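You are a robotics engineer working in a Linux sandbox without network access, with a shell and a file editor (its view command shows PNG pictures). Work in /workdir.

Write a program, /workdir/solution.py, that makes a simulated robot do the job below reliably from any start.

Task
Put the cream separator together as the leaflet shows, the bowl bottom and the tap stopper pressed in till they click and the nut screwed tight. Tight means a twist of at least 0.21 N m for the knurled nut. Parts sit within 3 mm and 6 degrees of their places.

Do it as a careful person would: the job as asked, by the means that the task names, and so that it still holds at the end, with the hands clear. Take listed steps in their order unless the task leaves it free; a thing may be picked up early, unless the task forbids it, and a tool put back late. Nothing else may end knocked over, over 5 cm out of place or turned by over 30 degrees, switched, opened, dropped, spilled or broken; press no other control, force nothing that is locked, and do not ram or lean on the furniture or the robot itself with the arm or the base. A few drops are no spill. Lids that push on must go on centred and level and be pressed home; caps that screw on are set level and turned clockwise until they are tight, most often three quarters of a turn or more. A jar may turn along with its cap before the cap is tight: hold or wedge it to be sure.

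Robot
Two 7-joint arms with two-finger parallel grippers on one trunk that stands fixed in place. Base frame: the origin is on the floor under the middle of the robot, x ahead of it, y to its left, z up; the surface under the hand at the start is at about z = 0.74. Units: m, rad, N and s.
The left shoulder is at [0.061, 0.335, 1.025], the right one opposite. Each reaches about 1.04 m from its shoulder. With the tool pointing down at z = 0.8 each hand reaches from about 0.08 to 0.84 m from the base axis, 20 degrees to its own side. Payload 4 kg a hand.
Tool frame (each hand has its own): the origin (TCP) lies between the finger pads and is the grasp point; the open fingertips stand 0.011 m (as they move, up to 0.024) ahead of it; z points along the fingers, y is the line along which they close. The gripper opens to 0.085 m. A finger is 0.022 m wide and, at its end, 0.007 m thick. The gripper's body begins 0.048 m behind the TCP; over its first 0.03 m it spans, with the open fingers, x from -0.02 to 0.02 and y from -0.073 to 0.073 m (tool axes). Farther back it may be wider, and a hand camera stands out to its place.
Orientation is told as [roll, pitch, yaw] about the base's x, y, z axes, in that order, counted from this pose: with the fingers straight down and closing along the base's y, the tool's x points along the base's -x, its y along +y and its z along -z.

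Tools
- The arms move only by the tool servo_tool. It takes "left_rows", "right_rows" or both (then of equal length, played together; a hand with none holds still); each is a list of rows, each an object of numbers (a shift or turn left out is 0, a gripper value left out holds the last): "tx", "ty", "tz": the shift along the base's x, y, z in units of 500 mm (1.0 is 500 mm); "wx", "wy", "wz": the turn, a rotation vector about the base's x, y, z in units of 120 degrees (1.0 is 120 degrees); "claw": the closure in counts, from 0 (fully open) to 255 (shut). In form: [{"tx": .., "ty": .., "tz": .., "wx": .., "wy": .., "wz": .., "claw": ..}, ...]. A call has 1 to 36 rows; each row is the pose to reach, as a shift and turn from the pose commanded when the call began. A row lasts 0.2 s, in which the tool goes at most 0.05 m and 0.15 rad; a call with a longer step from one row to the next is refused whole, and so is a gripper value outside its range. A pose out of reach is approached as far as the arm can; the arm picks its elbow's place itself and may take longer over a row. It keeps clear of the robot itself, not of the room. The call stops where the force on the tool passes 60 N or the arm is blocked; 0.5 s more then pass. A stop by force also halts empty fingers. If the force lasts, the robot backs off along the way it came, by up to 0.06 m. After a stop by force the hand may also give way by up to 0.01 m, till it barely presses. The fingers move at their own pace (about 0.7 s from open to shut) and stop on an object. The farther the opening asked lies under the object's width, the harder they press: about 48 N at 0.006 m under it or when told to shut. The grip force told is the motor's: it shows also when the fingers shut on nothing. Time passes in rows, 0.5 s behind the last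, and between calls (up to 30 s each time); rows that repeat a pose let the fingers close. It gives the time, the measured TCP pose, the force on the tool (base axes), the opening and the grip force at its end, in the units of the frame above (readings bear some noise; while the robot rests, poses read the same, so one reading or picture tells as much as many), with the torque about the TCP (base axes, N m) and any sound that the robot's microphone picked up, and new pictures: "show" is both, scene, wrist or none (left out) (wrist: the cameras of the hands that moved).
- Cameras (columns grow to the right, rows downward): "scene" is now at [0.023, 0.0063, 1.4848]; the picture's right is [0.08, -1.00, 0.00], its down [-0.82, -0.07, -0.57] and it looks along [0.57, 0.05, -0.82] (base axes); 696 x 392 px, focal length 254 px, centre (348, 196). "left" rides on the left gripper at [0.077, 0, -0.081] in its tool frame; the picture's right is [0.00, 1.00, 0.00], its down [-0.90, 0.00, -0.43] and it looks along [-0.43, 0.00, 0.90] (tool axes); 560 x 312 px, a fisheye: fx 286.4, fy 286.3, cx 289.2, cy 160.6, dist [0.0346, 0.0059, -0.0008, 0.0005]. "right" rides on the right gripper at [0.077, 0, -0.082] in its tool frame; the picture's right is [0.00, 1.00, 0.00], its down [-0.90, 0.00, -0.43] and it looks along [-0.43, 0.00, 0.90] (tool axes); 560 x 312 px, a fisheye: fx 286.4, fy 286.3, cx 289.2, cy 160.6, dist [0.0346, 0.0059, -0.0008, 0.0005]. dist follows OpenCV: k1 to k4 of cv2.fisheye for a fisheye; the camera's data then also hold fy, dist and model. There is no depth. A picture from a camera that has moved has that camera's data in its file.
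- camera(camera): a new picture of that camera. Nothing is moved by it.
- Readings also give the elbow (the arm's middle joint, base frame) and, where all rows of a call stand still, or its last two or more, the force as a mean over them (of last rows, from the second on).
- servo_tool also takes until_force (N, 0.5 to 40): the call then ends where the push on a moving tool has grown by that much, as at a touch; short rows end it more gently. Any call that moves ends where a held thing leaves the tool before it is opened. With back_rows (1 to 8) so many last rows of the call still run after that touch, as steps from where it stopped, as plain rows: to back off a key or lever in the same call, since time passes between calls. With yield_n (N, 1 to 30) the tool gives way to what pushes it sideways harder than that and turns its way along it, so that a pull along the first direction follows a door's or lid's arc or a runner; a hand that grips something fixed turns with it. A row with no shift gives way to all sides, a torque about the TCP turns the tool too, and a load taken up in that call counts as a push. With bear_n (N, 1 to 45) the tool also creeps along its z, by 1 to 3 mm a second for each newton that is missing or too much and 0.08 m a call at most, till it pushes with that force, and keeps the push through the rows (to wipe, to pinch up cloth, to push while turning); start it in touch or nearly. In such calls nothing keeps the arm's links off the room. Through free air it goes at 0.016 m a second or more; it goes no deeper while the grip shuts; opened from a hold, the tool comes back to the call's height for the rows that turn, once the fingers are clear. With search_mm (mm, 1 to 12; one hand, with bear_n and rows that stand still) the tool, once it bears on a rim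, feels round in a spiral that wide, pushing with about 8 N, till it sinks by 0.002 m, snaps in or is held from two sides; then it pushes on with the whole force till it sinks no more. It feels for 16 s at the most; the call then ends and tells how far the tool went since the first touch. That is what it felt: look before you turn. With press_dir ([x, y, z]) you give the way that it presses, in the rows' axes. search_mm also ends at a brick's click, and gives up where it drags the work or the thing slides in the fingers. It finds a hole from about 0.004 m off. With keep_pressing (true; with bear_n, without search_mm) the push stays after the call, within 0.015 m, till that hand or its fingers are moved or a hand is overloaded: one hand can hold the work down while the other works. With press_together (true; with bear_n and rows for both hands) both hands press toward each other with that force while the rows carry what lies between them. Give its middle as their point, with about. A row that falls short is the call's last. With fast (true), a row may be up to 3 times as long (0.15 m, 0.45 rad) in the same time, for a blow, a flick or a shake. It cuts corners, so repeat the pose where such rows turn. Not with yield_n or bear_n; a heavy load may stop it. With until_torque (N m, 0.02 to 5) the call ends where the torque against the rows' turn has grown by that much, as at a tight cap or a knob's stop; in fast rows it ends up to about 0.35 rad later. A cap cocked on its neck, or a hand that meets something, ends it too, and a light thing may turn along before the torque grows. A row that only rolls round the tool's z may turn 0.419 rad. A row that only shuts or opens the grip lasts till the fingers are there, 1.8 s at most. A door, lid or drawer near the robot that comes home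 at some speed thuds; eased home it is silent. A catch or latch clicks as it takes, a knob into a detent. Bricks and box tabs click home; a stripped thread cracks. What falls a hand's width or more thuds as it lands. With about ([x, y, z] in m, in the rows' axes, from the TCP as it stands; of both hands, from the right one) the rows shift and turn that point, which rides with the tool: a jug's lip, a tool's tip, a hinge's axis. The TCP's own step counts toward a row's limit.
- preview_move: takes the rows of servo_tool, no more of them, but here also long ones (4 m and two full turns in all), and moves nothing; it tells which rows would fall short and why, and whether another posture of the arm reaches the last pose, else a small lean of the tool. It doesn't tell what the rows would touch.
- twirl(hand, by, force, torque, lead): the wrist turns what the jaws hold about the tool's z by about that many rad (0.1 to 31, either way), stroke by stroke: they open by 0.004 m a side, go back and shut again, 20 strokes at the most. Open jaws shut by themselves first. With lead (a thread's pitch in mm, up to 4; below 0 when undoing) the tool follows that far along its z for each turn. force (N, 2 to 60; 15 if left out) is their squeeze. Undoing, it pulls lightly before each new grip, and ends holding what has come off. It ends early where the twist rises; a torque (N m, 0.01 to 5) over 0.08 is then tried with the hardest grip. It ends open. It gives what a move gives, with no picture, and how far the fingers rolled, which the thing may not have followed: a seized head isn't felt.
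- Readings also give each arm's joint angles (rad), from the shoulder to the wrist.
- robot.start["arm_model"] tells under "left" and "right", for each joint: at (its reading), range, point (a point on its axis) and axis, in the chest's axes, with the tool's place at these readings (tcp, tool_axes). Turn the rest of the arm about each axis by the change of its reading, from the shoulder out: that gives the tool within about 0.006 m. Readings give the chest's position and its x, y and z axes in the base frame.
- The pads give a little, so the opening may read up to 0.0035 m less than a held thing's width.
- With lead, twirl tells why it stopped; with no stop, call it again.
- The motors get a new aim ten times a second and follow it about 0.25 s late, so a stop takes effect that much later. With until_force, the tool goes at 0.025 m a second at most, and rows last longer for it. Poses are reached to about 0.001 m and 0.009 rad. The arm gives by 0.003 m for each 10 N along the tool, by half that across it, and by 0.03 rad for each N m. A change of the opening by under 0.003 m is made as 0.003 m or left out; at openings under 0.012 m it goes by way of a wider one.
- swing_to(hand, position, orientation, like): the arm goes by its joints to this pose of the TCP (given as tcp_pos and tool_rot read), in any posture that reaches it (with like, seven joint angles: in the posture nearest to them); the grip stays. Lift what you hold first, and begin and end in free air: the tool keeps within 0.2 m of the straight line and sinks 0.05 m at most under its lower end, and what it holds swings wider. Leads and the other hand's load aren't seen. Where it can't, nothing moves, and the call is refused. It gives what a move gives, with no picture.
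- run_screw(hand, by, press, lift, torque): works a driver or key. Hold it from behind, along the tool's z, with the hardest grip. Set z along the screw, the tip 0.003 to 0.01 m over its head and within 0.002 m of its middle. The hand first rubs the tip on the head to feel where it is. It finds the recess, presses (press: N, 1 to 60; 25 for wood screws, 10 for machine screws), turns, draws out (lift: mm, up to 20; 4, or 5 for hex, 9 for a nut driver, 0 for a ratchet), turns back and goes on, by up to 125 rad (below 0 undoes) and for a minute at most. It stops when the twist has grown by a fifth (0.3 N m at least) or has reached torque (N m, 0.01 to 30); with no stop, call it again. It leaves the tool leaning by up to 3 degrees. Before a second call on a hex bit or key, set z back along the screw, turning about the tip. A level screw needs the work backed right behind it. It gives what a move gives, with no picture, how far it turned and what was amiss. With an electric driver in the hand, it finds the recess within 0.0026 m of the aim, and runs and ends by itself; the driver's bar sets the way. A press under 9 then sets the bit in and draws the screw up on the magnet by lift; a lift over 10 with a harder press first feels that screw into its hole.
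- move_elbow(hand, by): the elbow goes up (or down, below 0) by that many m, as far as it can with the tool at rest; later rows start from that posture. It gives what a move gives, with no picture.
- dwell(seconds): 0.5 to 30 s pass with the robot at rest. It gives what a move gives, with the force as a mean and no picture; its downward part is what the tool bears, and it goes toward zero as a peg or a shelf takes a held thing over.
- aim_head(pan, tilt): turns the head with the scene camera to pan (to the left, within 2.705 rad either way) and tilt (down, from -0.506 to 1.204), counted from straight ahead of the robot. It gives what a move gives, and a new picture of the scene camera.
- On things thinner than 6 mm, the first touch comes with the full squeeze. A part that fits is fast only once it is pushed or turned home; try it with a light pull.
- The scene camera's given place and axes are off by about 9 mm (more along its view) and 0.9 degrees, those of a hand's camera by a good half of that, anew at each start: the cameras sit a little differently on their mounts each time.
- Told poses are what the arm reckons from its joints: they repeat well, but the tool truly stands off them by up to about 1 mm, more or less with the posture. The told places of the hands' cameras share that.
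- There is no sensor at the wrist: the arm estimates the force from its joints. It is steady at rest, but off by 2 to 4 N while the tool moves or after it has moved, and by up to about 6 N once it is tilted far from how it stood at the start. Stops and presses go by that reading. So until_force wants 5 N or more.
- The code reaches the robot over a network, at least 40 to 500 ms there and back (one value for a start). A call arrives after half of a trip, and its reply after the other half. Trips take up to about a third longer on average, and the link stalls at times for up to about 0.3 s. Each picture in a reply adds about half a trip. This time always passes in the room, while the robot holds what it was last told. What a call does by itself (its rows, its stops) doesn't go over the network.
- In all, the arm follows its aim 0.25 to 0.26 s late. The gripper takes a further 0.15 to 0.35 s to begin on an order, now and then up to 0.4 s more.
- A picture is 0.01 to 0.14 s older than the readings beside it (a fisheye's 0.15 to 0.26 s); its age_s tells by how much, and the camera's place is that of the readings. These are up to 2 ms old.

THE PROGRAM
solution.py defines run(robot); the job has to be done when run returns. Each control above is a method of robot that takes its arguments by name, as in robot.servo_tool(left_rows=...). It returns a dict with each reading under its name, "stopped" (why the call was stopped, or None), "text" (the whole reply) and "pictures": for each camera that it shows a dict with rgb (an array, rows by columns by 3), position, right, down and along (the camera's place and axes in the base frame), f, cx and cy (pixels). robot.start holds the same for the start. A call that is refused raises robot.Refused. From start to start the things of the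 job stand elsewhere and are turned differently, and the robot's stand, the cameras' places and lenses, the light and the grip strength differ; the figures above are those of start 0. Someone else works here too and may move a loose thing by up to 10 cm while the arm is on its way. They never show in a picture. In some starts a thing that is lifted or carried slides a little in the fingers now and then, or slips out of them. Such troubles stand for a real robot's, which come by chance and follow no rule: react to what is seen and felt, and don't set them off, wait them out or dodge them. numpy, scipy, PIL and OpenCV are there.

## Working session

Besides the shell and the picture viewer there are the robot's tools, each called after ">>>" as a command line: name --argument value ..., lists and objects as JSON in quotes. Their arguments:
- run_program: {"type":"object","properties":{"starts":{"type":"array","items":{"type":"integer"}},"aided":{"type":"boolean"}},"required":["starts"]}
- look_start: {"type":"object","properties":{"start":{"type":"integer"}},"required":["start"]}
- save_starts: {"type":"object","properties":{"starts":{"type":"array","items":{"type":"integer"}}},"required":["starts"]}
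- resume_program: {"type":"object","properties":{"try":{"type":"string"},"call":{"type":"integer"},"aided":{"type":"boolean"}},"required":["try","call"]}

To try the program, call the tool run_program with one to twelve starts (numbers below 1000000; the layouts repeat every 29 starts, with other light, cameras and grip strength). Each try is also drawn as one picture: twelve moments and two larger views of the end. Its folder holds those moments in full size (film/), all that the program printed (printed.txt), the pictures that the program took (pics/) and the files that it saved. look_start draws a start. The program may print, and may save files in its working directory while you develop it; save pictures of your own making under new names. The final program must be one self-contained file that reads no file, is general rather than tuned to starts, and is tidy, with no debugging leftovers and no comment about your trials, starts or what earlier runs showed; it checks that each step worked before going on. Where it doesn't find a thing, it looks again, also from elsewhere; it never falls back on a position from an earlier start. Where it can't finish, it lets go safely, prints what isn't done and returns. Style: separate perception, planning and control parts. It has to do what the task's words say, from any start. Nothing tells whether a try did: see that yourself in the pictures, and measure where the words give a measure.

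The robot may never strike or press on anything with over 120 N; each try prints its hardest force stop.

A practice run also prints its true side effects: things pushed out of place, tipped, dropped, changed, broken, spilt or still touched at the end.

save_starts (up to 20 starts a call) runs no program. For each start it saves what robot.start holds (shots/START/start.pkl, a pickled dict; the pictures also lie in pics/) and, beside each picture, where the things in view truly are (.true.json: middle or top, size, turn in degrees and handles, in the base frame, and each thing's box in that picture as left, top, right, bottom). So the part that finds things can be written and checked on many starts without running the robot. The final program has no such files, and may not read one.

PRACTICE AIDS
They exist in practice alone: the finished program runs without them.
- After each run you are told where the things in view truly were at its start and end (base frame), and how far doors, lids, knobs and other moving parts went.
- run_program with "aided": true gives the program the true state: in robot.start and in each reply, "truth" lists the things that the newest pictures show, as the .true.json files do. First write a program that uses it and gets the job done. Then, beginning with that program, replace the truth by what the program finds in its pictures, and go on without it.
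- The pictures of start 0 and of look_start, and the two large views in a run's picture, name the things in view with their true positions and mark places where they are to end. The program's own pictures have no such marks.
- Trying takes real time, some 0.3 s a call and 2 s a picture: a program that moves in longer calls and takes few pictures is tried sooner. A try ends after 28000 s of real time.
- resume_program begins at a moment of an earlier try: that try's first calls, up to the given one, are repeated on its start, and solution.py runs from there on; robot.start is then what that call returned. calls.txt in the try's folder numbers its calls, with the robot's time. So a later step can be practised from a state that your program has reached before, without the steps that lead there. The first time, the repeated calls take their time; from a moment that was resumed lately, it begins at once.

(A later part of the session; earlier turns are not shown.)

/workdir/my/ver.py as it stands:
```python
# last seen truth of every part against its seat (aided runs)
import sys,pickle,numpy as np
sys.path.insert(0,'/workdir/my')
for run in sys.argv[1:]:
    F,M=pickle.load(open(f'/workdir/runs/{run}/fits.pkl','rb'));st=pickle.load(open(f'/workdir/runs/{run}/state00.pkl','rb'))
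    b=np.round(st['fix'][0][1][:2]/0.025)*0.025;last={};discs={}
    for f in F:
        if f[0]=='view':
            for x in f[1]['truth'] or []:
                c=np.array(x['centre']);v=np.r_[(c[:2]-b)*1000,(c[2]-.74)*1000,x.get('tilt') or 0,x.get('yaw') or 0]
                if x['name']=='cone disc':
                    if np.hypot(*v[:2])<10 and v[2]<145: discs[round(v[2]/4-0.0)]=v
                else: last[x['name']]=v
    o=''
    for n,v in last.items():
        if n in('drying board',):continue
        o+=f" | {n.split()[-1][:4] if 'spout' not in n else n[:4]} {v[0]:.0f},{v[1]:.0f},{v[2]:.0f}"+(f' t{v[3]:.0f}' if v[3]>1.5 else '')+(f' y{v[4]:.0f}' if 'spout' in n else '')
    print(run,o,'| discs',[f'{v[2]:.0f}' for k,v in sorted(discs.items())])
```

```bash
cd /workdir/my; grep -n "\] \* (\|\] \* bool\|\] \* [a-z]" ../src/*.py | cut -c1-170; python3 ver.py $(ls ../runs | grep '^044_') | cut -c1-250; grep -n "" ../runs/044_start3029/log.txt | sed -n '/== step 1 /,$p' | grep -v "_rows': 2}" | cut -c1-190 | head -120
```

```text
../src/a_geometry.py:154:        b = (p[:, :2] * d[:, :2]).sum(1, keepdims=True) - r_at * r_rate
../src/a_geometry.py:173:        sight = np.c_[e[0] * cos + e[1] * sin - r, e[2] - z]
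../src/a_geometry.py:175:        weight = np.where(after != before, 1.0, self.crease[i] * after)
../src/a_geometry.py:177:        rows = [np.c_[r * cos, r * sin, z, -sin, cos, 0 * z, out[:, 0] * cos, out[:, 0] * sin, out[:, 1],
../src/a_geometry.py:184:                r, z = (self.start[k] + self.step[k] * (np.arange(n)[:, None] + 0.5) / n).T
../src/a_geometry.py:199:                r, z = self.start[k] + self.step[k] * (j + 0.5) / rings
../src/a_geometry.py:245:                points = (out + axes[k] * ((2 * np.arange(n)[:, None] + 1) / n - 1)) * self.half
../src/a_geometry.py:265:        return self.frame.place(grid[(np.abs(grid) == 1).sum(1) >= 2] * self.half)
../src/a_geometry.py:282:        self.skin_colour = np.concatenate([[s.colour] * len(points) for s, (points, _) in zip(self.seen, skins)])
../src/c_camera.py:46:        return self.middle + self.focal * q[..., :2] * (angle * self._bend(angle) / off_axis)[..., None]
../src/c_camera.py:157:    line = pixels[:, None] + offsets[:, None] * across[:, None]
../src/c_camera.py:174:                   strength[row, best] * (merit[row, best] > 0), weight)
../src/d_search.py:39:        share = view.open_mask[index] * unit(view.camera.p - points)[..., 2] ** 6
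../src/d_search.py:94:    ground = np.maximum(view.colours[TEAL], view.colours[WOOD] * cv2.dilate(board, None, iterations=2))
../src/d_search.py:144:            seen = view.open_mask[index] * share
../src/d_search.py:145:            sums[2 * k] += (layers[(layer, *index)] * seen).sum(1)
../src/d_tracking.py:84:    down = -UP + tool.R[:, 1] * tool.R[2, 1]
../src/d_tracking.py:86:    wall = expected.pose.p - grasped.pose.p[1] * tool.R[:, 1]
../src/d_tracking.py:98:        guess = expected.pose.turned(turn(tool.R[:, 1] * pivot * DEG), tool.p).shifted(slide * MM * down)
../src/d_tracking.py:162:                self.loose += [found] * (found.score > CHANCE)
../src/f_planning.py:280:        up = unit(UP - tool.R[:, 1] * tool.R[2, 1])
../src/f_planning.py:321:            if self.best_stop(hand, thing, grip, [start] * len(tools), tools, self.ease(hand, tools), obstacles, bound):
../src/f_planning.py:441:            pick = self.best_stop(hand, thing, grip, [start] * len(tools), tools, ease, obstacles, bound - rest)
../src/g_control.py:97:        self.play([self.aim] * rows, bear_n=force, press_dir=way.tolist(), **options)
../src/h_job.py:235:                faint += [found] * (found.score > CHANCE)
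../src/h_job.py:286:            scene.misses += [thing] * (thing.score < PLAIN)
../src/h_job.py:540:            scene.loose += [found] * bool(found)
../src/h_job.py:657:        self.faults += [f"Not mounted: {', '.join(undone)}."] * bool(undone)
044_start3025  | ring -0,-1,105 | dist 1,0,131 | disc -0,0,149 | hood -0,0,138 | skim 1,34,125 y-91 | crea -20,7,170 y-91 | cham 1,0,201 | tank -0,0,260 | floa -0,-1,204 | bott -0,0,137 | discs ['119', '123', '127', '131', '135', '139']
044_start3026  | ring 0,0,105 | dist 0,0,131 | disc 0,0,149 | hood 0,-1,138 | skim 1,34,125 y-91 | crea -20,6,170 y-89 | cham 1,0,201 | tank 0,0,260 | floa -1,-1,204 | bott 0,0,137 | discs ['119', '123', '127', '131', '135', '139']
044_start3027  | ring -0,-1,105 | dist -0,0,131 | disc -0,0,149 | hood -0,0,138 | skim -0,34,125 y-91 | crea -21,7,170 y-90 | cham 1,1,201 | tank -0,1,260 | floa 1,2,204 | bott -0,0,137 | discs ['119', '123', '127', '131', '135', '139']
044_start3028  | ring 0,0,105 | dist 0,0,131 | disc 0,0,149 | hood 0,0,138 | skim 0,35,125 y-90 | crea -21,8,170 y-89 | cham 0,1,201 | tank 0,0,260 | floa 0,1,204 | bott 0,0,137 | discs ['119', '123', '127', '131', '135', '139']
044_start3029  | ring -7,-386,22 | dist 134,52,25 | disc -4,-295,36 | hood 133,-174,37 t10 | skim 149,172,34 y-175 | crea -102,232,18 y-2 | cham -115,462,20 | tank 162,394,46 | floa -196,-72,12 | bott -0,0,137 | discs []
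044_start3030  | ring 0,-1,105 | dist 0,0,131 | disc 0,-1,149 | hood 0,0,138 | skim 0,34,125 y-90 | crea -20,7,170 y-90 | cham 1,1,201 | tank 0,0,260 | floa 1,2,204 | bott 0,0,137 | nut 0,0,175 | stop 0,0,277 | discs ['119', '123', '127', '131', '135
044_start3031  | ring 0,0,105 | dist 0,-1,131 | disc -1,-1,149 | hood -1,0,138 | skim 1,34,125 y-92 | crea -20,7,170 y-89 | cham 1,0,201 | tank 0,0,260 | floa 2,2,204 | bott 0,0,137 | discs ['119', '123', '127', '131', '135', '139']
044_start3032  | ring -0,0,105 | dist -0,0,131 | disc -0,0,149 | hood -0,0,138 | skim -0,34,125 y-89 | crea -20,8,170 y-92 | cham 1,0,201 | tank -0,0,260 | floa -0,1,204 | bott -0,0,137 | discs ['119', '123', '127', '131', '135', '139']
044_start3033  | ring -0,0,105 | dist -0,0,131 | disc -0,0,149 | hood -0,0,138 | skim 1,35,125 y-90 | crea -21,7,170 y-90 | cham 1,-1,201 | tank -0,0,260 | floa -0,0,204 | bott -0,0,137 | discs ['119', '123', '127', '131', '135', '139']
044_start3034  | ring 0,0,105 | dist 0,-1,131 | disc 0,-1,149 | hood 0,-1,138 | skim 1,34,125 y-89 | crea -21,7,170 y-89 | cham 1,-1,201 | tank 0,-1,260 | floa 0,-1,204 | bott 0,0,137 | discs ['119', '123', '127', '131', '135', '139']
044_start3035  | ring -0,0,105 | dist -0,0,131 | disc -0,0,149 | hood -0,0,138 | skim -0,34,125 y-90 | crea -21,8,170 y-90 | cham -0,-1,201 | tank -1,0,260 | floa -0,0,204 | bott -0,0,137 | discs ['119', '123', '127', '131', '135', '139']
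044_start3036  | ring -0,-1,105 | dist -0,0,131 | disc -0,0,149 | hood -0,0,138 | skim -0,34,125 y-90 | crea -21,8,170 y-91 | cham 1,1,201 | tank -0,0,260 | floa 2,-1,204 | bott -0,0,137 | discs ['119', '123', '127', '131', '135', '139']
109:== step 1 after call 111
110:112 t246 w892 servo_tool right {'right_rows': 19} p[ 605.9 -399.   936.7] F[ 1.1  0.7 -0.1] g85.2  
111:113 t248 w894 servo_tool right {'right_rows': 6} p[ 582.  -491.   917.2] F[0.8 1.2 0.2] g85.2  
113:   rest cone disc True s0.71 p[ 484.4 -486.1  761.5] d[0.6 0.5 0.2] t0.0
114:   rest necked disc True s0.72 p[ 571.8 -396.1  761.5] d[-0.5 -0.2  0. ] t0.0
115:   rest rubber ring True s0.64 p[ 572.1 -485.9  760. ] d[0.6 0.4 0.1] t0.0
116:   rest tap stopper True s0.74 p[ 690.3 -408.   758.1] d[-1.2 -1.4 -1.6] t87.3
117:   plan rubber ring right finalTrue c1.9 lean-42 tilt42/42 drop4 h0.6 1s
118:116 t254 w900 servo_tool right {'right_rows': 9} p[ 595.8 -484.9  867.9] F[2.2 0.  1.1] g14.7  
119:117 t257 w901 servo_tool right {'right_rows': 7, 'until_force': 16.0} p[ 606.5 -477.9  831.1] F[ 1.7 -2.   0.5] g14.7  
121:   rest cone disc True s0.66 p[ 484.4 -486.   761.4] d[ 0.   0.1 -0.1] t0.0
122:   rest necked disc True s0.72 p[ 571.5 -396.2  761.6] d[-0.3 -0.1  0.1] t0.0
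123:   rest rubber ring True s0.66 p[ 571.8 -485.7  759.8] d[-0.3  0.2 -0.1] t0.0
124:   rest tap stopper True s0.70 p[ 690.3 -407.   756. ] d[ 0.1  1.  -2.1] t86.3
125:120 t261 w905 servo_tool right {'right_rows': 4, 'until_force': 10.0} p[ 605.4 -479.2  785.6] F[ 2.3 -1.9  1.8] g14.4  
126:121 t263 w908 servo_tool right {'right_rows': 1} p[ 605.3 -479.2  785.6] F[ 2.4 -1.8  2. ] g5.1  
127:122 t265 w911 servo_tool right {'right_rows': 3, 'until_force': 18.0} p[ 605.8 -478.9  831. ] F[ 1.9 -1.6 -0.4] g5.1  
129:   held rubber ring s0.65 d[ 0.1 -0.4  0.1] r[-0.4 -0.1 -1.3] 
130:125 t269 w917 servo_tool right {'right_rows': 30} p[ 605.7 -478.5  917.4] F[ 2.4 -1.1  0.9] g0.0 STOP stopped in row 5 (right hand): the held thing left the tool; the commanded pose is n
132:## Step 2: the rubber ring slipped out of the fingers.
133:127 t275 w920 servo_tool right {'right_rows': 17} p[ 514.4 -451.6 1059.7] F[ 2.  -0.5 -0.7] g85.2  
135:130 t280 w924 servo_tool right {'right_rows': 13} p[ 590.7 -453.5 1065.1] F[-1.3 -0.1  0.4] g85.2  
137:133 t286 w929 servo_tool right {'right_rows': 19} p[ 574.  -515.6 1065.2] F[ 0.4  1.2 -0.2] g85.2  
140:   rest cone disc True s0.71 p[ 396.4 -396.9  761.5] d[-0.1 -0.7 -0. ] t0.0
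141:   rest cone disc True s0.72 p[ 396.5 -486.7  761.5] d[-0.2 -0.6 -0. ] t0.0
142:   rest cone disc True s0.63 p[ 484.  -396.5  761.5] d[-0.1 -0.6 -0. ] t0.0
143:   rest cone disc True s0.73 p[ 484.3 -486.2  761.5] d[-0.1 -0.3  0. ] t0.0
144:   rest necked disc True s0.74 p[ 571.8 -396.2  761.4] d[ 0.3 -0.  -0.2] t0.0
145:   rest tap stopper True s0.79 p[ 691.3 -406.4  756. ] d[ 0.9  0.7 -0.1] t86.2
146:   search rubber ring OpenGround 1s s0.09 c[ 495.2 -303.1  752.8] t6
147:   search rubber ring OpenGround 6s s0.18 c[ 573.3 -515.8  782.5] t91
148:   search rubber ring Ledges 1s s0.06 c[ 513.1 -491.5  779.1] t2
149:   search rubber ring Ledges 9s s0.12 c[ 520. -496.  786.] t91
150:137 t309 w990 servo_tool right {'right_rows': 13} p[ 469.8 -499.1 1139.2] F[1.1 0.2 0.4] g85.2  
151:138 t312 w992 swing_to right {} p[ 470.2 -500.  1139.8] F[ 1.1 -0.5  0.1] g85.2  
152:139 t313 w992 servo_tool left {'left_rows': 1} p[ 470.2  499.8 1140.5] F[ 0.2 -0.4 -1.5] g85.2  
155:143 t318 w997 servo_tool left {'left_rows': 7} p[ 693.   454.2 1090.6] F[ 1.  -0.6 -0.9] g85.2  
157:146 t322 w1000 servo_tool left {'left_rows': 8} p[ 692.3  153.7 1090.1] F[ 0.6  0.1 -0.2] g85.2  
159:149 t326 w1004 servo_tool left {'left_rows': 7} p[ 437.4  153.1 1096. ] F[ 0.7 -0.1 -1.1] g85.2  
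161:152 t331 w1008 servo_tool left {'left_rows': 9} p[ 470.1  498.8 1140.4] F[-0.5  0.1 -1.6] g85.2  
162:153 t333 w1009 servo_tool left {'left_rows': 1} p[ 470.1  498.9 1140.4] F[-0.7  0.1 -1.6] g85.2  
163:154 t337 w1011 swing_to left {} p[ 470.4  499.  1140. ] F[ 1.2 -0.9  0.2] g85.2  
164:155 t338 w1011 servo_tool right {'right_rows': 1} p[ 470.2 -499.6 1139.9] F[ 1.  -0.7  0.2] g85.2  
167:159 t344 w1016 servo_tool right {'right_rows': 7} p[ 689.5 -456.5 1096.7] F[ 2.3  1.8 -0.4] g85.2  
169:162 t348 w1020 servo_tool right {'right_rows': 8} p[ 690.5 -156.1 1095.1] F[1.  0.  0.5] g85.2  
171:165 t352 w1023 servo_tool right {'right_rows': 7} p[ 435.2 -156.1 1100.4] F[ 1.4 -0.1  0.4] g85.2  
173:168 t357 w1027 servo_tool right {'right_rows': 9} p[ 470.  -498.8 1140.5] F[ 0.9  0.2 -0.7] g85.2  
174:   search rubber ring OpenGround 2s s0.15 c[1014.8  521.7  739.6] t8
175:   search rubber ring OpenGround 27s s0.53 c[1022.9  129.8  764. ] t55
176:   search rubber ring Ledges 2s s0.29 c[ 606.2 -146.7  752.6] t3
177:   search rubber ring Ledges 63s s0.38 c[ 599.7 -178.6  787.2] t88
178:169 t391 w1148 servo_tool right {'right_rows': 11} p[ 610.  -172.3  942.9] F[-0.1  0.7 -0.3] g85.2  
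180:172 t398 w1154 servo_tool right {'right_rows': 17} p[ 599.8 -189.8  942. ] F[1.2 0.1 0.4] g85.2  
182:   found rubber ring False s0.22 c[ 600.7 -179.   784.3] t83
183:175 t404 w1159 servo_tool right {'right_rows': 18} p[615.7 -97.4 938.4] F[ 0.7 -0.1  1. ] g85.2  
184:176 t408 w1161 servo_tool right {'right_rows': 13} p[615.6 -33.  937. ] F[0.8 1.1 1.6] g85.2  
186:179 t414 w1166 servo_tool right {'right_rows': 19} p[639.9 -56.9 938. ] F[0.6 0.2 0.6] g85.2  
189:   search rubber ring OpenGround 0s None
190:   search rubber ring OpenGround 0s None
191:   search rubber ring Ledges 1s s0.24 c[613.4 -56.5 752.8] t2
192:   search rubber ring Ledges 6s s0.20 c[ 638.8 -123.3  783.4] t91
193:183 t428 w1184 servo_tool right {'right_rows': 17} p[526.5 -31.3 936.6] F[1.5 0.1 1. ] g85.2  
195:186 t432 w1187 servo_tool right {'right_rows': 9} p[ 471.5 -145.9  903.8] F[0.4 3.5 0.9] g85.2  
197:   search rubber ring OpenGround 0s None
198:   search rubber ring OpenGround 0s None
199:   search rubber ring Ledges 1s s0.24 c[532.8 -59.3 751.9] t5
200:   search rubber ring Ledges 5s s0.28 c[ 508.8 -107.4  780.5] t91
201:189 t442 w1201 servo_tool right {'right_rows': 5} p[ 484.4 -173.7  932.1] F[-0.1  2.1  0.5] g85.2  
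203:192 t448 w1206 servo_tool right {'right_rows': 17} p[ 510.3 -139.4  936.9] F[-0.7 -0.3  0.7] g85.2  
205:   search rubber ring OpenGround 0s None
206:   search rubber ring OpenGround 0s None
207:   search rubber ring Ledges 0s s0.28 c[ 606.7 -154.8  753.6] t1
208:   search rubber ring Ledges 5s s0.34 c[ 598.2 -180.3  785.6] t88
209:195 t461 w1222 servo_tool right {'right_rows': 23} p[ 608.7 -174.   939.6] F[-0.1 -1.8  1.4] g85.2  
211:198 t467 w1227 servo_tool right {'right_rows': 19} p[ 594.2 -188.6  940.2] F[0.4 1.4 1.2] g85.2  
214:   found rubber ring False s0.19 c[ 601.3 -179.3  791.8] t92
215:202 t474 w1232 servo_tool right {'right_rows': 13} p[ 641.9 -158.9  936.8] F[-0.3  0.3  0.5] g85.2  
217:205 t479 w1236 servo_tool right {'right_rows': 14} p[ 515.4 -148.6  903.4] F[2.  1.  0.3] g85.2  
219:   search rubber ring OpenGround 0s None
220:   search rubber ring OpenGround 0s None
221:   search rubber ring Ledges 1s s0.24 c[ 613.2 -152.3  754. ] t1
222:   search rubber ring Ledges 6s s0.36 c[ 579.5 -173.1  782.8] t89
223:208 t489 w1250 servo_tool right {'right_rows': 3} p[ 537.4 -172.6  932.4] F[-0.3  1.6  0. ] g85.2  
225:211 t495 w1255 servo_tool right {'right_rows': 15} p[ 579.4 -184.8  937.7] F[-0.4  0.7  0.2] g85.2  
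227:   found rubber ring False s0.33 c[ 573.6 -173.5  776. ] t92
228:214 t501 w1260 servo_tool right {'right_rows': 13} p[ 470.2 -498.6 1138.8] F[0.5 0.7 0.7] g85.2  
229:215 t504 w1262 swing_to right {} p[ 469.3 -499.1 1140.3] F[1.  0.8 0.7] g85.2  
230:216 t507 w1264 servo_tool left {'left_rows': 9} p[693.4 293.8 961.7] F[ 0.  -0.1 -0.7] g85.2  
232:219 t514 w1268 servo_tool left {'left_rows': 17} p[732.  278.6 965.9] F[-0.4 -1.5 -1.8] g85.2  
234:222 t520 w1272 servo_tool left {'left_rows': 17} p[ 469.9  499.8 1140.3] F[ 0.   0.  -1.6] g85.2  
235:223 t522 w1273 servo_tool left {'left_rows': 4} p[ 437.3  373.4 1095.5] F[ 0.4 -1.1 -1.9] g85.2  
237:226 t525 w1276 servo_tool left {'left_rows': 7} p[ 692.6  373.5 1090.7] F[-0.4 -0.6 -1. ] g85.2  
239:229 t530 w1278 servo_tool left {'left_rows': 8} p[ 692.3   73.3 1090.7] F[-0.5  0.3 -0.5] g85.2  
241:232 t534 w1281 servo_tool left {'left_rows': 7} p[ 436.3   73.4 1095.3] F[ 0.7 -0.3 -0.6] g85.2  
243:235 t539 w1285 servo_tool left {'left_rows': 11} p[ 470.8  498.7 1140.5] F[-0.3 -1.   0.7] g85.2  
244:236 t541 w1285 servo_tool left {'left_rows': 1} p[ 469.5  499.8 1140.1] F[ 0.2 -1.1  0.8] g85.2  
245:237 t543 w1286 swing_to left {} p[ 469.6  499.8 1139.6] F[ 1.5 -1.1  0.3] g85.2  
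246:238 t544 w1287 servo_tool right {'right_rows': 1} p[ 469.6 -499.4 1140.2] F[1.1 0.3 0.3] g85.2  
247:239 t546 w1287 servo_tool right {'right_rows': 4} p[ 435.2 -375.5 1100.2] F[1.  0.5 0.4] g85.2  
249:242 t550 w1290 servo_tool right {'right_rows': 7} p[ 689.5 -376.2 1096.3] F[0.9 1.2 0. ] g85.2  
251:245 t555 w1293 servo_tool right {'right_rows': 8} p[ 690.6  -76.4 1094.5] F[ 0.9  0.3 -0.5] g85.2  
253:248 t559 w1296 servo_tool right {'right_rows': 7} p[ 435.2  -76.  1100.2] F[0.7 0.8 0.4] g85.2  
255:251 t564 w1299 servo_tool right {'right_rows': 11} p[ 470.1 -498.4 1140. ] F[0.6 0.4 1.2] g85.2  
256:   search rubber ring OpenGround 2s s0.14 c[1010.2  521.   739.9] t3
257:   search rubber ring OpenGround 31s s0.64 c[1021.4 -221.2  768.2] t55
258:252 t599 w1348 servo_tool right {'right_rows': 14} p[ 890.8 -220.7  963.9] F[0.9 0.7 0.6] g85.2  
260:255 t601 w1350 servo_tool right {'right_rows': 1} p[ 891.8 -220.7  963.9] F[0.1 0.9 0.6] g85.2  
262:   found rubber ring False s0.00 c[1022.  -225.7  770.5] t71
263:== step 99 after call 257
```

```bash
cd /workdir; cat src/d_search.py; cat my/t38.py | head -30; cat my/dv.py
```

```text
# ======================================================================================
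# Perception: finding things on the table
# ======================================================================================

TABLE = 0.74
CELL = 3 * MM
GRID = np.stack(np.mgrid[0.2:1.15:CELL, -0.8:0.8:CELL], -1)
MARGIN = 40
TABLE_TINT = np.array([0.72, 1.0, 0.99])

STENCILS = {  # colour, height, weight, and a patch's middle and half sizes (mm)
    "base": [(RED, 96, 2.0, (0, 0, 43, 43)), (RED, 96, -1.0, (0, 0, 80, 80)), (STEEL, 96, 0.5, (0, 0, 6, 6)),
             (WOOD, 78, 0.5, (111, 48, 22, 7)), (WOOD, 78, -0.5, (111, 48, 35, 30)),
             *((RED, 10, 0.15, (x, y, 9, 9)) for x in (-62, 62) for y in (-57, 57))],
    "board": [(WOOD, 10, 2.0, (0, 0, 172, 130)), (TEAL, 10, -3.0, (0, 0, 172, 130)), (TEAL, 10, 3.0, (0, 0, 195, 153)),
              (BLUE, 30, 0.1, (*NECKED_PEG, 18, 18))],
    "leaflet": [(WHITE, 0, 1.0, (40, 0, 40, 210)), (TEAL, 0, -1.0, (20, 0, 20, 210)), (TEAL, 0, 0.7, (-15, 0, 15, 210)),
                (TEAL, 0, 0.2, (10, 230, 20, 15)), (TEAL, 0, 0.2, (10, -230, 20, 15))],
}


def cell_of(points):
    """Row and column of the map under the points."""
    return tuple(np.clip(np.round((points[:, :2] - GRID[0, 0]) / CELL).astype(int), 0, np.array(GRID.shape[:2]) - 1).T)


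def near_cells(point, radius):
    return np.linalg.norm(GRID - point[:2], axis=2) < radius


def plan_view(views, layers, height, unseen=0.0):
    """A map of the table from above: each view's layer, taken to lie at a height over the table."""
    points = np.dstack([GRID, np.full(GRID.shape[:2], TABLE + height)])
    total, weight = np.zeros((2, *GRID.shape[:2]), np.float32)
    for view, layer in zip(views, layers):
        index = view.index(view.project(points))
        share = view.open_mask[index] * unit(view.camera.p - points)[..., 2] ** 6
        total += share * layer[index]
        weight += share
    return (total + 1e-3 * unseen) / (weight + 1e-3)


def colour_gains(views):
    """Gains for red, green and blue that undo a camera's colour cast, judged by the middle of the table."""
    cells = GRID[near_cells(np.array([0.7, 0.0]), 0.45)][::7]
    points = np.c_[cells, np.full(len(cells), TABLE)]
    rgb = np.vstack([cv2.blur(view.rgb, (5, 5))[view.index(pixels[view.shows(pixels)])]
                     for view in views for pixels in [view.project(points)]]) + 1
    return (TABLE_TINT / np.median((rgb / rgb[:, 1:2])[rgb[:, 1] > rgb[:, 0]], axis=0)) ** 0.9


def find_fixture(name, views, yaws):
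    """Lays the fixture's stencil over maps of the colours, and returns it where it fits best."""
    maps = {key: plan_view(views, [view.colours[key[0]] for view in views], key[1] * MM)[::2, ::2]
            for key in {entry[:2] for entry in STENCILS[name]}}
    size = int(np.ceil((np.linalg.norm(SHAPES[name].hull[:, :2], axis=1).max() + 0.04) / (2 * CELL)))
    offsets = np.stack(np.mgrid[-size:size + 1, -size:size + 1], -1) * 2 * CELL / MM
    best = Thing(name, SHAPES[name], Pose(), -np.inf)
    for yaw in yaws:
        local, kernels = offsets @ turn_z(yaw)[:2, :2], dict.fromkeys(maps, 0)
        for colour, height, weight, patch in STENCILS[name]:
            inside = np.clip((patch[2:] - np.abs(local - patch[:2])).min(-1) / 6 + 0.5, 0, 1)
            kernels[colour, height] += weight * inside / inside.sum()
        score = sum(cv2.filter2D(maps[key], -1, kernels[key], borderType=cv2.BORDER_CONSTANT) for key in maps)
        if score.max() > best.score:
            best.pose = Pose([*GRID[::2, ::2].reshape(-1, 2)[score.argmax()], TABLE], turn_z(yaw))
            best.score = float(score.max())
    return best


def table_top(views):
    """Which cells of the map lie on the table."""
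    teal = plan_view(views, [view.colours[TEAL] for view in views], 0.0) > 0.6
    teal = cv2.morphologyEx(teal.astype(np.uint8), cv2.MORPH_OPEN, np.ones((5, 5), np.uint8))
    _, labels, stats, _ = cv2.connectedComponentsWithStats(cv2.dilate(teal, np.ones((15, 15), np.uint8)))
    cells = cv2.findNonZero(teal * (labels == 1 + stats[1:, cv2.CC_STAT_AREA].argmax()))
    return cv2.dilate(cv2.fillConvexPoly(np.zeros_like(teal), cv2.convexHull(cells), 1), None) > 0


def outline(view, pose, solid):
    pixels = view.project(pose.place(solid.corners(15 * MM)))
    return np.round(cv2.convexHull(pixels.astype(np.float32))).astype(np.int32)


def unexplained(view, known):
    """The view without the known things, and how much each pixel looks like a part on the table or board."""
    covered, board = np.zeros((2, *view.size[::-1]), np.uint8)
    for thing in known:
        for solid in thing.shape.solids:
            slab = thing.name == "board" and solid in thing.shape.seen
            cv2.fillConvexPoly(board if slab else covered, outline(view, thing.pose, solid), 1)
    ground = np.maximum(view.colours[TEAL], view.colours[WOOD] * cv2.dilate(board, None, iterations=2))
    busy = np.sort(view.edge_maps[::2], axis=0)[-2:].mean(0) * (cv2.morphologyEx(
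        board, cv2.MORPH_GRADIENT, None, iterations=4) == 0)
    hidden = cv2.dilate(covered | ~view.open_mask, None, iterations=2) > 0
    return view.masked(hidden), np.maximum(1 - ground, np.clip(3 * busy - 0.6, 0, 1))


def without_edges(view, known):
    """The view without the edges of the known things."""
    eye, told = view.camera.p, np.zeros(view.size[::-1], np.uint8)
    for thing in known:
        points, tangents, *_ = thing.shape.edges(thing.pose.local(eye), 3 * MM)
        points, along = thing.pose.place(points), tangents @ thing.pose.R.T * max(2 * MM, thing.shape.radius / 25)
        seen = ~hidden_by([other for other in known if other is not thing], points, eye)
        strokes = view.project(np.stack([points - along, points + along], 1)[seen])
        cv2.polylines(told, list(np.round(strokes).astype(np.int32)), False, 1, 3)
    return view.masked(told > 0)


def colour_support(thing, views, others=()):
    """The share of the thing's visible skin that has its colour in the views."""
    found = total = 0.0
    for view in views:
        points, colour = thing.shape.visible_skin(thing.pose.local(view.camera.p))
        points = thing.pose.place(points)
        pixels = view.project(points)
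        seen = view.shows(pixels) & ~hidden_by(others, points, view.camera.p)
        found += view.colours[(colour, *view.index(pixels))][seen].sum(dtype=float)
        total += seen.sum()
    return found / (total + 2)


def merit(edges, colour):
    return edges * (0.4 + 0.6 * np.minimum(colour / 0.5, 1))


def rate_places(shape, R, places, views):
    """How well the shape, turned by R, fits the views with its centre at each of some nearby places."""
    sums, middle = np.zeros((4, len(places))), places.mean(0)
    pose = Pose(middle - R @ shape.centre, R)
    for view in views:
        eye = pose.local(view.camera.p)
        points, tangents, _, weight, _ = shape.edges(eye, 2.5 * shape.spacing)
        skin, colour = shape.visible_skin(eye, 24)
        points, skin = pose.place(points), pose.place(skin)
        along = view.project(points + MM * tangents @ R.T) - view.project(points)
        direction = np.round(np.arctan2(-along[:, 0], along[:, 1]) / np.pi * DIRECTIONS).astype(int) % DIRECTIONS
        for k, (spots, layers, layer, share) in enumerate(((points, view.edge_maps, direction, weight),
                                                           (skin, view.colours, colour, 1.0))):
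            index = view.index(view.project(spots + (places - middle)[:, None]))
            seen = view.open_mask[index] * share
            sums[2 * k] += (layers[(layer, *index)] * seen).sum(1)
            sums[2 * k + 1] += seen.sum(1) + 0.2 * np.sum(share * np.ones(len(spots)))
    return merit(sums[0] / (sums[1] + 1e-9), sums[2] / (sums[3] + 1e-9))


def orientations(shape, tilts):
    for tilt in tilts:
        count = max(1, round(2 * np.pi * min(shape.radius, 0.07) * np.sin(tilt * DEG) / (7 * MM)))
        for yaw in np.arange(count) * 2 * np.pi / count:
            yield turn_z(yaw) @ turn_y(tilt * DEG)


def best_views(views, point, radius, count):
    """The numbers of the views that show most of the surroundings of a point, and from steeply above."""
    around = point + 0.7 * radius * np.array([level(angle) for angle in range(6)])
    worth = [(view.shows(view.project(around)).mean() + 1e-3) * unit(view.camera.p - point)[2] ** 3
             / np.linalg.norm(view.camera.p - point) for view in views]
    return [k for k in np.argsort(worth)[::-1][:count] if worth[k] >= 0.15 * max(worth)]


def judge(thing, views, others):
    """Scores the thing by how well the views bear it out."""
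    found, total = edge_support(thing, views, others)
    thing.score = float(merit(found / (total + 5), colour_support(thing, views, others)))
    return thing


def clashes(thing, others, depth=9 * MM):
    near = [o for o in others if np.linalg.norm(o.centre - thing.centre) < o.shape.radius + thing.shape.radius]
    hull = thing.pose.place(thing.shape.hull)
    return hull[:, 2].min() < TABLE - depth or any(other.distance(hull).min() < -depth for other in near)


def underside(shape, R):
    """The cells that the turned shape covers, counted from its centre, and how far it reaches down in each."""
    points = (shape.dense - shape.centre) @ R.T
    points = points[np.argsort(points[:, 2])]
    cells = np.round(points[:, :2] * 0.9 / CELL).astype(int)
    _, lowest = np.unique(cells @ (1000, 1), return_index=True)
    return cells[lowest], -points[lowest, 2]


class OpenGround:
    """Where a part may lie on the table or the board: wherever the views show something unexplained."""

    def __init__(self, views, known, region):
        self.views, odd = zip(*(unexplained(view, known) for view in views))
        clutter = cv2.GaussianBlur(plan_view(self.views, odd, 12 * MM, unseen=0.4), (0, 0), 1)
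        clutter = cv2.morphologyEx(clutter, cv2.MORPH_OPEN, None)
        self.region, self.clutter = region, np.pad(clutter, MARGIN)
        self.clearance = cv2.distanceTransform((clutter < 0.6).astype(np.uint8), cv2.DIST_L2, 3) * CELL

    def places(self, shape, R):
        cells = np.argwhere(self.region & (self.clearance < 0.7 * shape.radius))
        footprint, depth = underside(shape, R)
        spots = cells[:, None] + footprint[::len(footprint) // 60 + 1] + MARGIN
        seeds = GRID[tuple(cells[self.clutter[spots[..., 0], spots[..., 1]].mean(1) > 0.6].T)]
        return np.vstack([np.c_[seeds, np.full(len(seeds), TABLE + floor + depth.max())] for floor in (0, 10 * MM)])


class Ledges:
    """Where a part may lie on, in or half under the known things."""

    def __init__(self, views, known, region):
        self.views = [without_edges(view, known) for view in views]
        top, taken = np.full(GRID.shape[:2], TABLE), np.zeros(GRID.shape[:2], np.uint8)
        for thing in known:
            if thing.name != "leaflet":
                points = thing.pose.place(thing.shape.dense)
                np.maximum.at(top, cell_of(points), points[:, 2])
                taken[cell_of(points)] |= thing.name != "board"
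        cells = np.argwhere(region & (cv2.dilate(taken, None, iterations=3) > 0))
        self.cells, self.top = cells[cells.sum(1) % 2 == 0], np.pad(top, MARGIN, constant_values=TABLE)

    def places(self, shape, R):
        footprint, depth = underside(shape, R)
        some = slice(None, None, len(footprint) // 400 + 1)
        spots = self.cells[:, None] + footprint[some] + MARGIN
        resting = (self.top[spots[..., 0], spots[..., 1]] + depth[some]).max(1)
        seeds, low = GRID[tuple(self.cells.T)], TABLE + 10 * MM + depth.max()
        beneath = (resting > low + 0.03) & (shape.radius < 0.04)
        return np.vstack([np.c_[seeds, resting], np.c_[seeds, np.full(len(seeds), low)][beneath]])


def pipe_score(thing, views, others):
    return judge(Thing(thing.name, thing.shape.pipe, thing.pose), views, [*others, thing]).score


def with_pipe(thing, views, others):
    """The thing, turned about its own axis to where the views show its pipe."""
    poses = [thing.pose @ Pose(R=turn_z(angle)) for angle in np.arange(0, 360, 6) * DEG]
    poses.sort(key=lambda pose: -colour_support(Thing(thing.name, thing.shape.pipe, pose), views, others))
    fits = [fit(thing.at(pose), views, stiffness(3 * MM, 0.06), others=others) for pose in poses[:6]]
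    return max(fits, key=lambda found: pipe_score(found, views, others))


def search(name, views, known, ground, tilts, is_new):
    """The best candidate for a loose part, tried in the given tilts at the places that the ground allows."""
    shape, hits, found, tried = SHAPES[name].body, [], [], []
    for R in orientations(shape, tilts):
        places = ground.places(shape, R)
        while len(places):
            in_tile = (np.abs(places - places[0] - (0.04, 0, 0)) < (0.06, 0.06, 0.05)).all(1)
            tile, places = places[in_tile], places[~in_tile]
            near = [ground.views[k] for k in best_views(ground.views, tile.mean(0), shape.radius, 3)]
            rating = rate_places(shape, R, tile, near)
            hits.append((rating.max(), Pose(tile[rating.argmax()] - R @ shape.centre, R)))
    for _, pose in sorted(hits, key=lambda hit: -hit[0]):
        thing = Thing(name, shape, pose)
        twins = [other for other in tried if np.linalg.norm(thing.centre - other.centre) < 0.03]
        if len(tried) < 16 and len(twins) < 8 and sum(
                angle_between(pose.axis, twin.pose.axis) < 30 * DEG for twin in twins) < 3:
            tried.append(thing)
            chosen = best_views(ground.views, thing.centre, shape.radius, 4)
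            near = [views[k] for k in chosen]
            thing = fit(thing, near, stiffness(6 * MM, 0.15), others=known)
            if is_new(thing) and not clashes(thing, known):
                fresh = judge(thing, [ground.views[k] for k in chosen], known).score
                judge(thing, near, known).score = min(thing.score, 1.25 * fresh)
                found.append((thing, near))
    if not found:
        return None
    thing, near = max(found, key=lambda pair: pair[0].score)
    if shape is not SHAPES[name]:
        thing.pose = with_pipe(Thing(name, SHAPES[name], thing.pose), near, known).pose
    return Thing(name, SHAPES[name], thing.pose, thing.score)
# survey replay from runs, against truth
from fv import *
import devrun,os,time
def one(run):
    st=pickle.load(open(f'/workdir/runs/{run}/state00.pkl','rb'));old=devrun.load_scene(st)
    F,view,I=fits(run);ns=sorted(I)[:8];V=[view(n) for n in ns]
    for v in V:
        if 'offsets' in st: v.tool=v.tool.shifted(st['offsets'][v.hand])
    t0=time.process_time();b=find_fixture('base',V,np.arange(0,360,10)*DEG);sc=Scene(old.base,V);out=f'{run} base{b.score:.2f}'
    for a,b in((sc.board,old.board),(sc.leaflet,old.leaflet)):
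        if np.linalg.norm((a.pose.p-b.pose.p)[:2])>.006 or abs(wrap(a.pose.yaw-b.pose.yaw))>2.1*DEG: out+=f' !{a.name} {((a.pose.p-b.pose.p)*1000).round()} {wrap(a.pose.yaw-b.pose.yaw)/DEG:.0f}'
    for nm in RESTING_TILTS:
        A=[t for t in sc.loose if t.name==nm];B=[t for t in old.loose if t.name==nm]
        if len(A)!=len(B): out+=f' !{nm} n{len(B)}->{len(A)}'
        elif len(A)==1:
            a,b=A[0],B[0]
            if not alike(a,b,6*MM,10*DEG): out+=f' !{nm} {(b.centre*1000).round()} s{b.score:.2f} -> {(a.centre*1000).round()} s{a.score:.2f}'
            elif a.score<.55 or abs(a.score-b.score)>.08: out+=f' {nm} {b.score:.2f}->{a.score:.2f}'
    print(out,f'n{len(sc.loose)} [{time.process_time()-t0:.0f}s]',flush=True)
if __name__=='__main__':
    import multiprocessing as mp
    cv2.setNumThreads(1)
    with mp.Pool(2) as p:p.map(one,[r for r in sys.argv[1:] if os.path.exists(f'/workdir/runs/{r}/state00.pkl')],1)
import sys,pickle,glob,time;sys.path.insert(0,'/workdir/my')
import sol;from sol import *
from mont import mont
np.set_printoptions(precision=3,suppress=True,linewidth=170)
R0=np.diag([-1.,1.,-1.])
def rpy2R(r): return Rotation.from_euler('xyz',r).as_matrix()@R0
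def nominal():
    a=np.array([-0.4305,0,0.9026]);a/=np.linalg.norm(a);r=np.array([0,1.,0]);return Pose([0.0768,0,-0.0815],np.c_[r,np.cross(a,r),a])
def oldviews(run,mounts,src='tcp'):
    out=[]
    for f in sorted(glob.glob(f'/workdir/runs/{run}/v_*.pkl')):
        d=pickle.load(open(f,'rb'));h=d['cam']
        if h=='scene':continue
        p=d['pic'];tool=Pose(d[h+'_tcp_pos'],rpy2R(d[h+'_tool_rot']))
        if src!='tcp':
            M=np.c_[p['right'],p['down'],p['along']];u,_,w=np.linalg.svd(M);t2=Pose(p['position'],u@w)@nominal().inverse()
            tool=t2 if src=='cam' else Pose(tool.p,t2.R)
        v=View(p,tool,mounts[h],d[h+'_finger_gap']);v.hand=h;v.name=f.split('/')[-1][2:-4];v.d=d;out.append(v)
    return out
def draw(v,things,scale=2,crop=None,others=(),text=None,size=None):
    im=np.clip(v.rgb[...,::-1],0,255).astype(np.uint8)
    x0=y0=0
    if crop is not None:
        c=v.project(crop[0]);r=int(np.clip(crop[1]/np.linalg.norm(crop[0]-v.camera.p)*286,15,156))
        x0=int(np.clip(c[0]-r,0,560-2*r));y0=int(np.clip(c[1]-r,0,312-2*r));im=im[y0:y0+2*r,x0:x0+2*r]
        scale=(size or 400)/(2*r)
    im=cv2.resize(im,None,fx=scale,fy=scale,interpolation=cv2.INTER_CUBIC)
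    for t in things:
        P,_,_,w,_=t.shape.edges(t.pose.local(v.camera.p));P=t.pose.place(P)
        for u,k in zip(v.project(P),w):
            q=((u-[x0,y0]+0.5)*scale-0.5)
            cv2.circle(im,(int(round(q[0])),int(round(q[1]))),1 if scale>1.5 else 0,(0,255,0) if k==1 else (255,0,255),-1)
    cv2.putText(im,text or getattr(v,'name',''),(3,12),0,0.45,(0,255,255),1)
    return im
def load(run):
    """survey/calib views of a run"""
    f=glob.glob(f'/workdir/runs/{run}/views.pkl')[0]
    D=pickle.load(open(f,'rb'));mounts={};V=[]
    for d in D:
        m=mounts.setdefault(d['hand'],Pose(*d['mount']))
        v=View(d['pic'],Pose(*d['tool']),m,d['gap']);v.hand=d['hand'];v.name=d['tag'];v.truth=d.get('truth');V.append(v)
    return V,mounts
def findbase(v):
    X,Y=np.mgrid[0.4:0.8:0.002,-0.25:0.25:0.002];im=v.sample(v.project(np.dstack([X,Y,0*X+0.836])))
    red=((im[...,0]>1.3*im[...,1])&(im[...,0]>1.3*im[...,2])&(im[...,1]<1.3*im[...,2]+10)).astype(np.float32)
    y,x=np.mgrid[-40:41,-40:41];rr=np.hypot(x,y)*0.002;k=(rr<0.061)*1.0-((rr>0.064)&(rr<0.074))*1.0
    sc=cv2.filter2D(red,-1,k.astype(np.float32));i=sc.argmax();return np.array([X.flat[i],Y.flat[i],0.74])
def truth(V):
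    d={}
    for v in V:
        for t in v.truth or []: d[(t['name'],tuple(t['centre']))]=t
    return list(d.values())
def calibrated(run):
    V,m=load(run)
    for h in HANDS:
        vs=[v for v in V if v.hand==h and v.name=='calib']
        T=[Thing('base',SHAPES['base'],Pose(findbase(vs[0]),turn_z(-np.pi/2)))]
        calibrate(m[h],vs,T,[stiffness([.02,.02,.002],[.002,.002,.1])],[vs[0],vs[1]])
    return V,m,T[0]
def plane(v,pose,xr,yr,res=0.001,grid=0.02):
    """picture of the plane z=0 of pose; x up, y left"""
    X,Y=np.meshgrid(np.arange(xr[1],xr[0],-res),np.arange(yr[1],yr[0],-res),indexing='ij')
    im=np.clip(v.sample(v.project(pose.place(np.dstack([X,Y,0*X]))))[...,::-1],0,255).astype(np.uint8).copy()
    for x in np.arange(np.ceil(xr[0]/grid),xr[1]/grid)*grid:
        r=int(round((xr[1]-x)/res));im[r:r+1,::3]=(0,0,0);cv2.putText(im,'%d'%round(x*1000),(0,r),0,0.35,(255,255,0),1)
    for y in np.arange(np.ceil(yr[0]/grid),yr[1]/grid)*grid:
        c=int(round((yr[1]-y)/res));im[::3,c:c+1]=(0,0,0);cv2.putText(im,'%d'%round(y*1000),(c,10),0,0.35,(255,255,0),1)
    return im
def saved(run):
    V,m=load(run);T,M=pickle.load(open(f'/workdir/my/scenes/{run}.pkl','rb'))
    for h in m: m[h].p,m[h].R=M[h]
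    return V,m,[Thing(n,SHAPES[n],Pose(p,R)) for n,p,R in T]
```

```bash
cd /workdir/my; cat fv.py | head -40; python3 fv.py 044_start3029 3 129 132 135
```

```text
from dv import *
import json
def fits(run):
    F,M=pickle.load(open(f'/workdir/runs/{run}/fits.pkl','rb'));M={h:Pose(*M[h]) for h in M}
    I={f[1]['n']:f[1] for f in F if f[0]=='view'}
    files=sorted(glob.glob(f'/workdir/runs/{run}/pics/*.png'),key=lambda f:int(f.split('/')[-1].split('_')[0]));files=dict(zip(sorted(I),[f for f in files if not f.split('/')[-1].startswith('000')]))
    G={h:np.ones(3,np.float32) for h in M}
    def view(n):
        i=I[n];f=files[n]
        v=View({**i['pic'],'rgb':cv2.imread(f)[...,::-1]},Pose(*i['tool']),M[i['hand']],i['gap'],G[i['hand']]);v.name=str(n);v.info=i;v.hand=i['hand'];return v
    if len(I)>=8 and min(I)<10:
        for ns in (sorted(I)[:4],sorted(I)[4:8]): G[I[ns[0]]['hand']][:]=colour_gains([view(n) for n in ns])
    return [(f[0],f[1],Thing(f[2][0],SHAPES[f[2][0]],Pose(f[2][1],f[2][2]),f[2][3])) for f in F if f[0] not in('view','plan') and f[2]],view,I
if __name__=='__main__':
    run=sys.argv[1];F,view,I=fits(run);ims=[]
    for a in sys.argv[3:]:
        n=int(a.rstrip('rf'));n=min(I,key=lambda k:abs(k-n-0.6));v=view(n);T=[t for k,ns,t in F if n==ns[-1]]
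        if a[-1]=='f' or not T: ims.append(draw(v,T,1));continue
        t=min(T,key=lambda t:np.linalg.norm(t.centre-v.tool.p))
        ims.append(draw(v,[] if a[-1]=='r' else [t],crop=(t.centre,t.shape.radius*1.15),text=f'{n} {t.name} {t.score:.2f}',size=420))
    mont(ims,'/workdir/my/a.png',int(sys.argv[2]))
```

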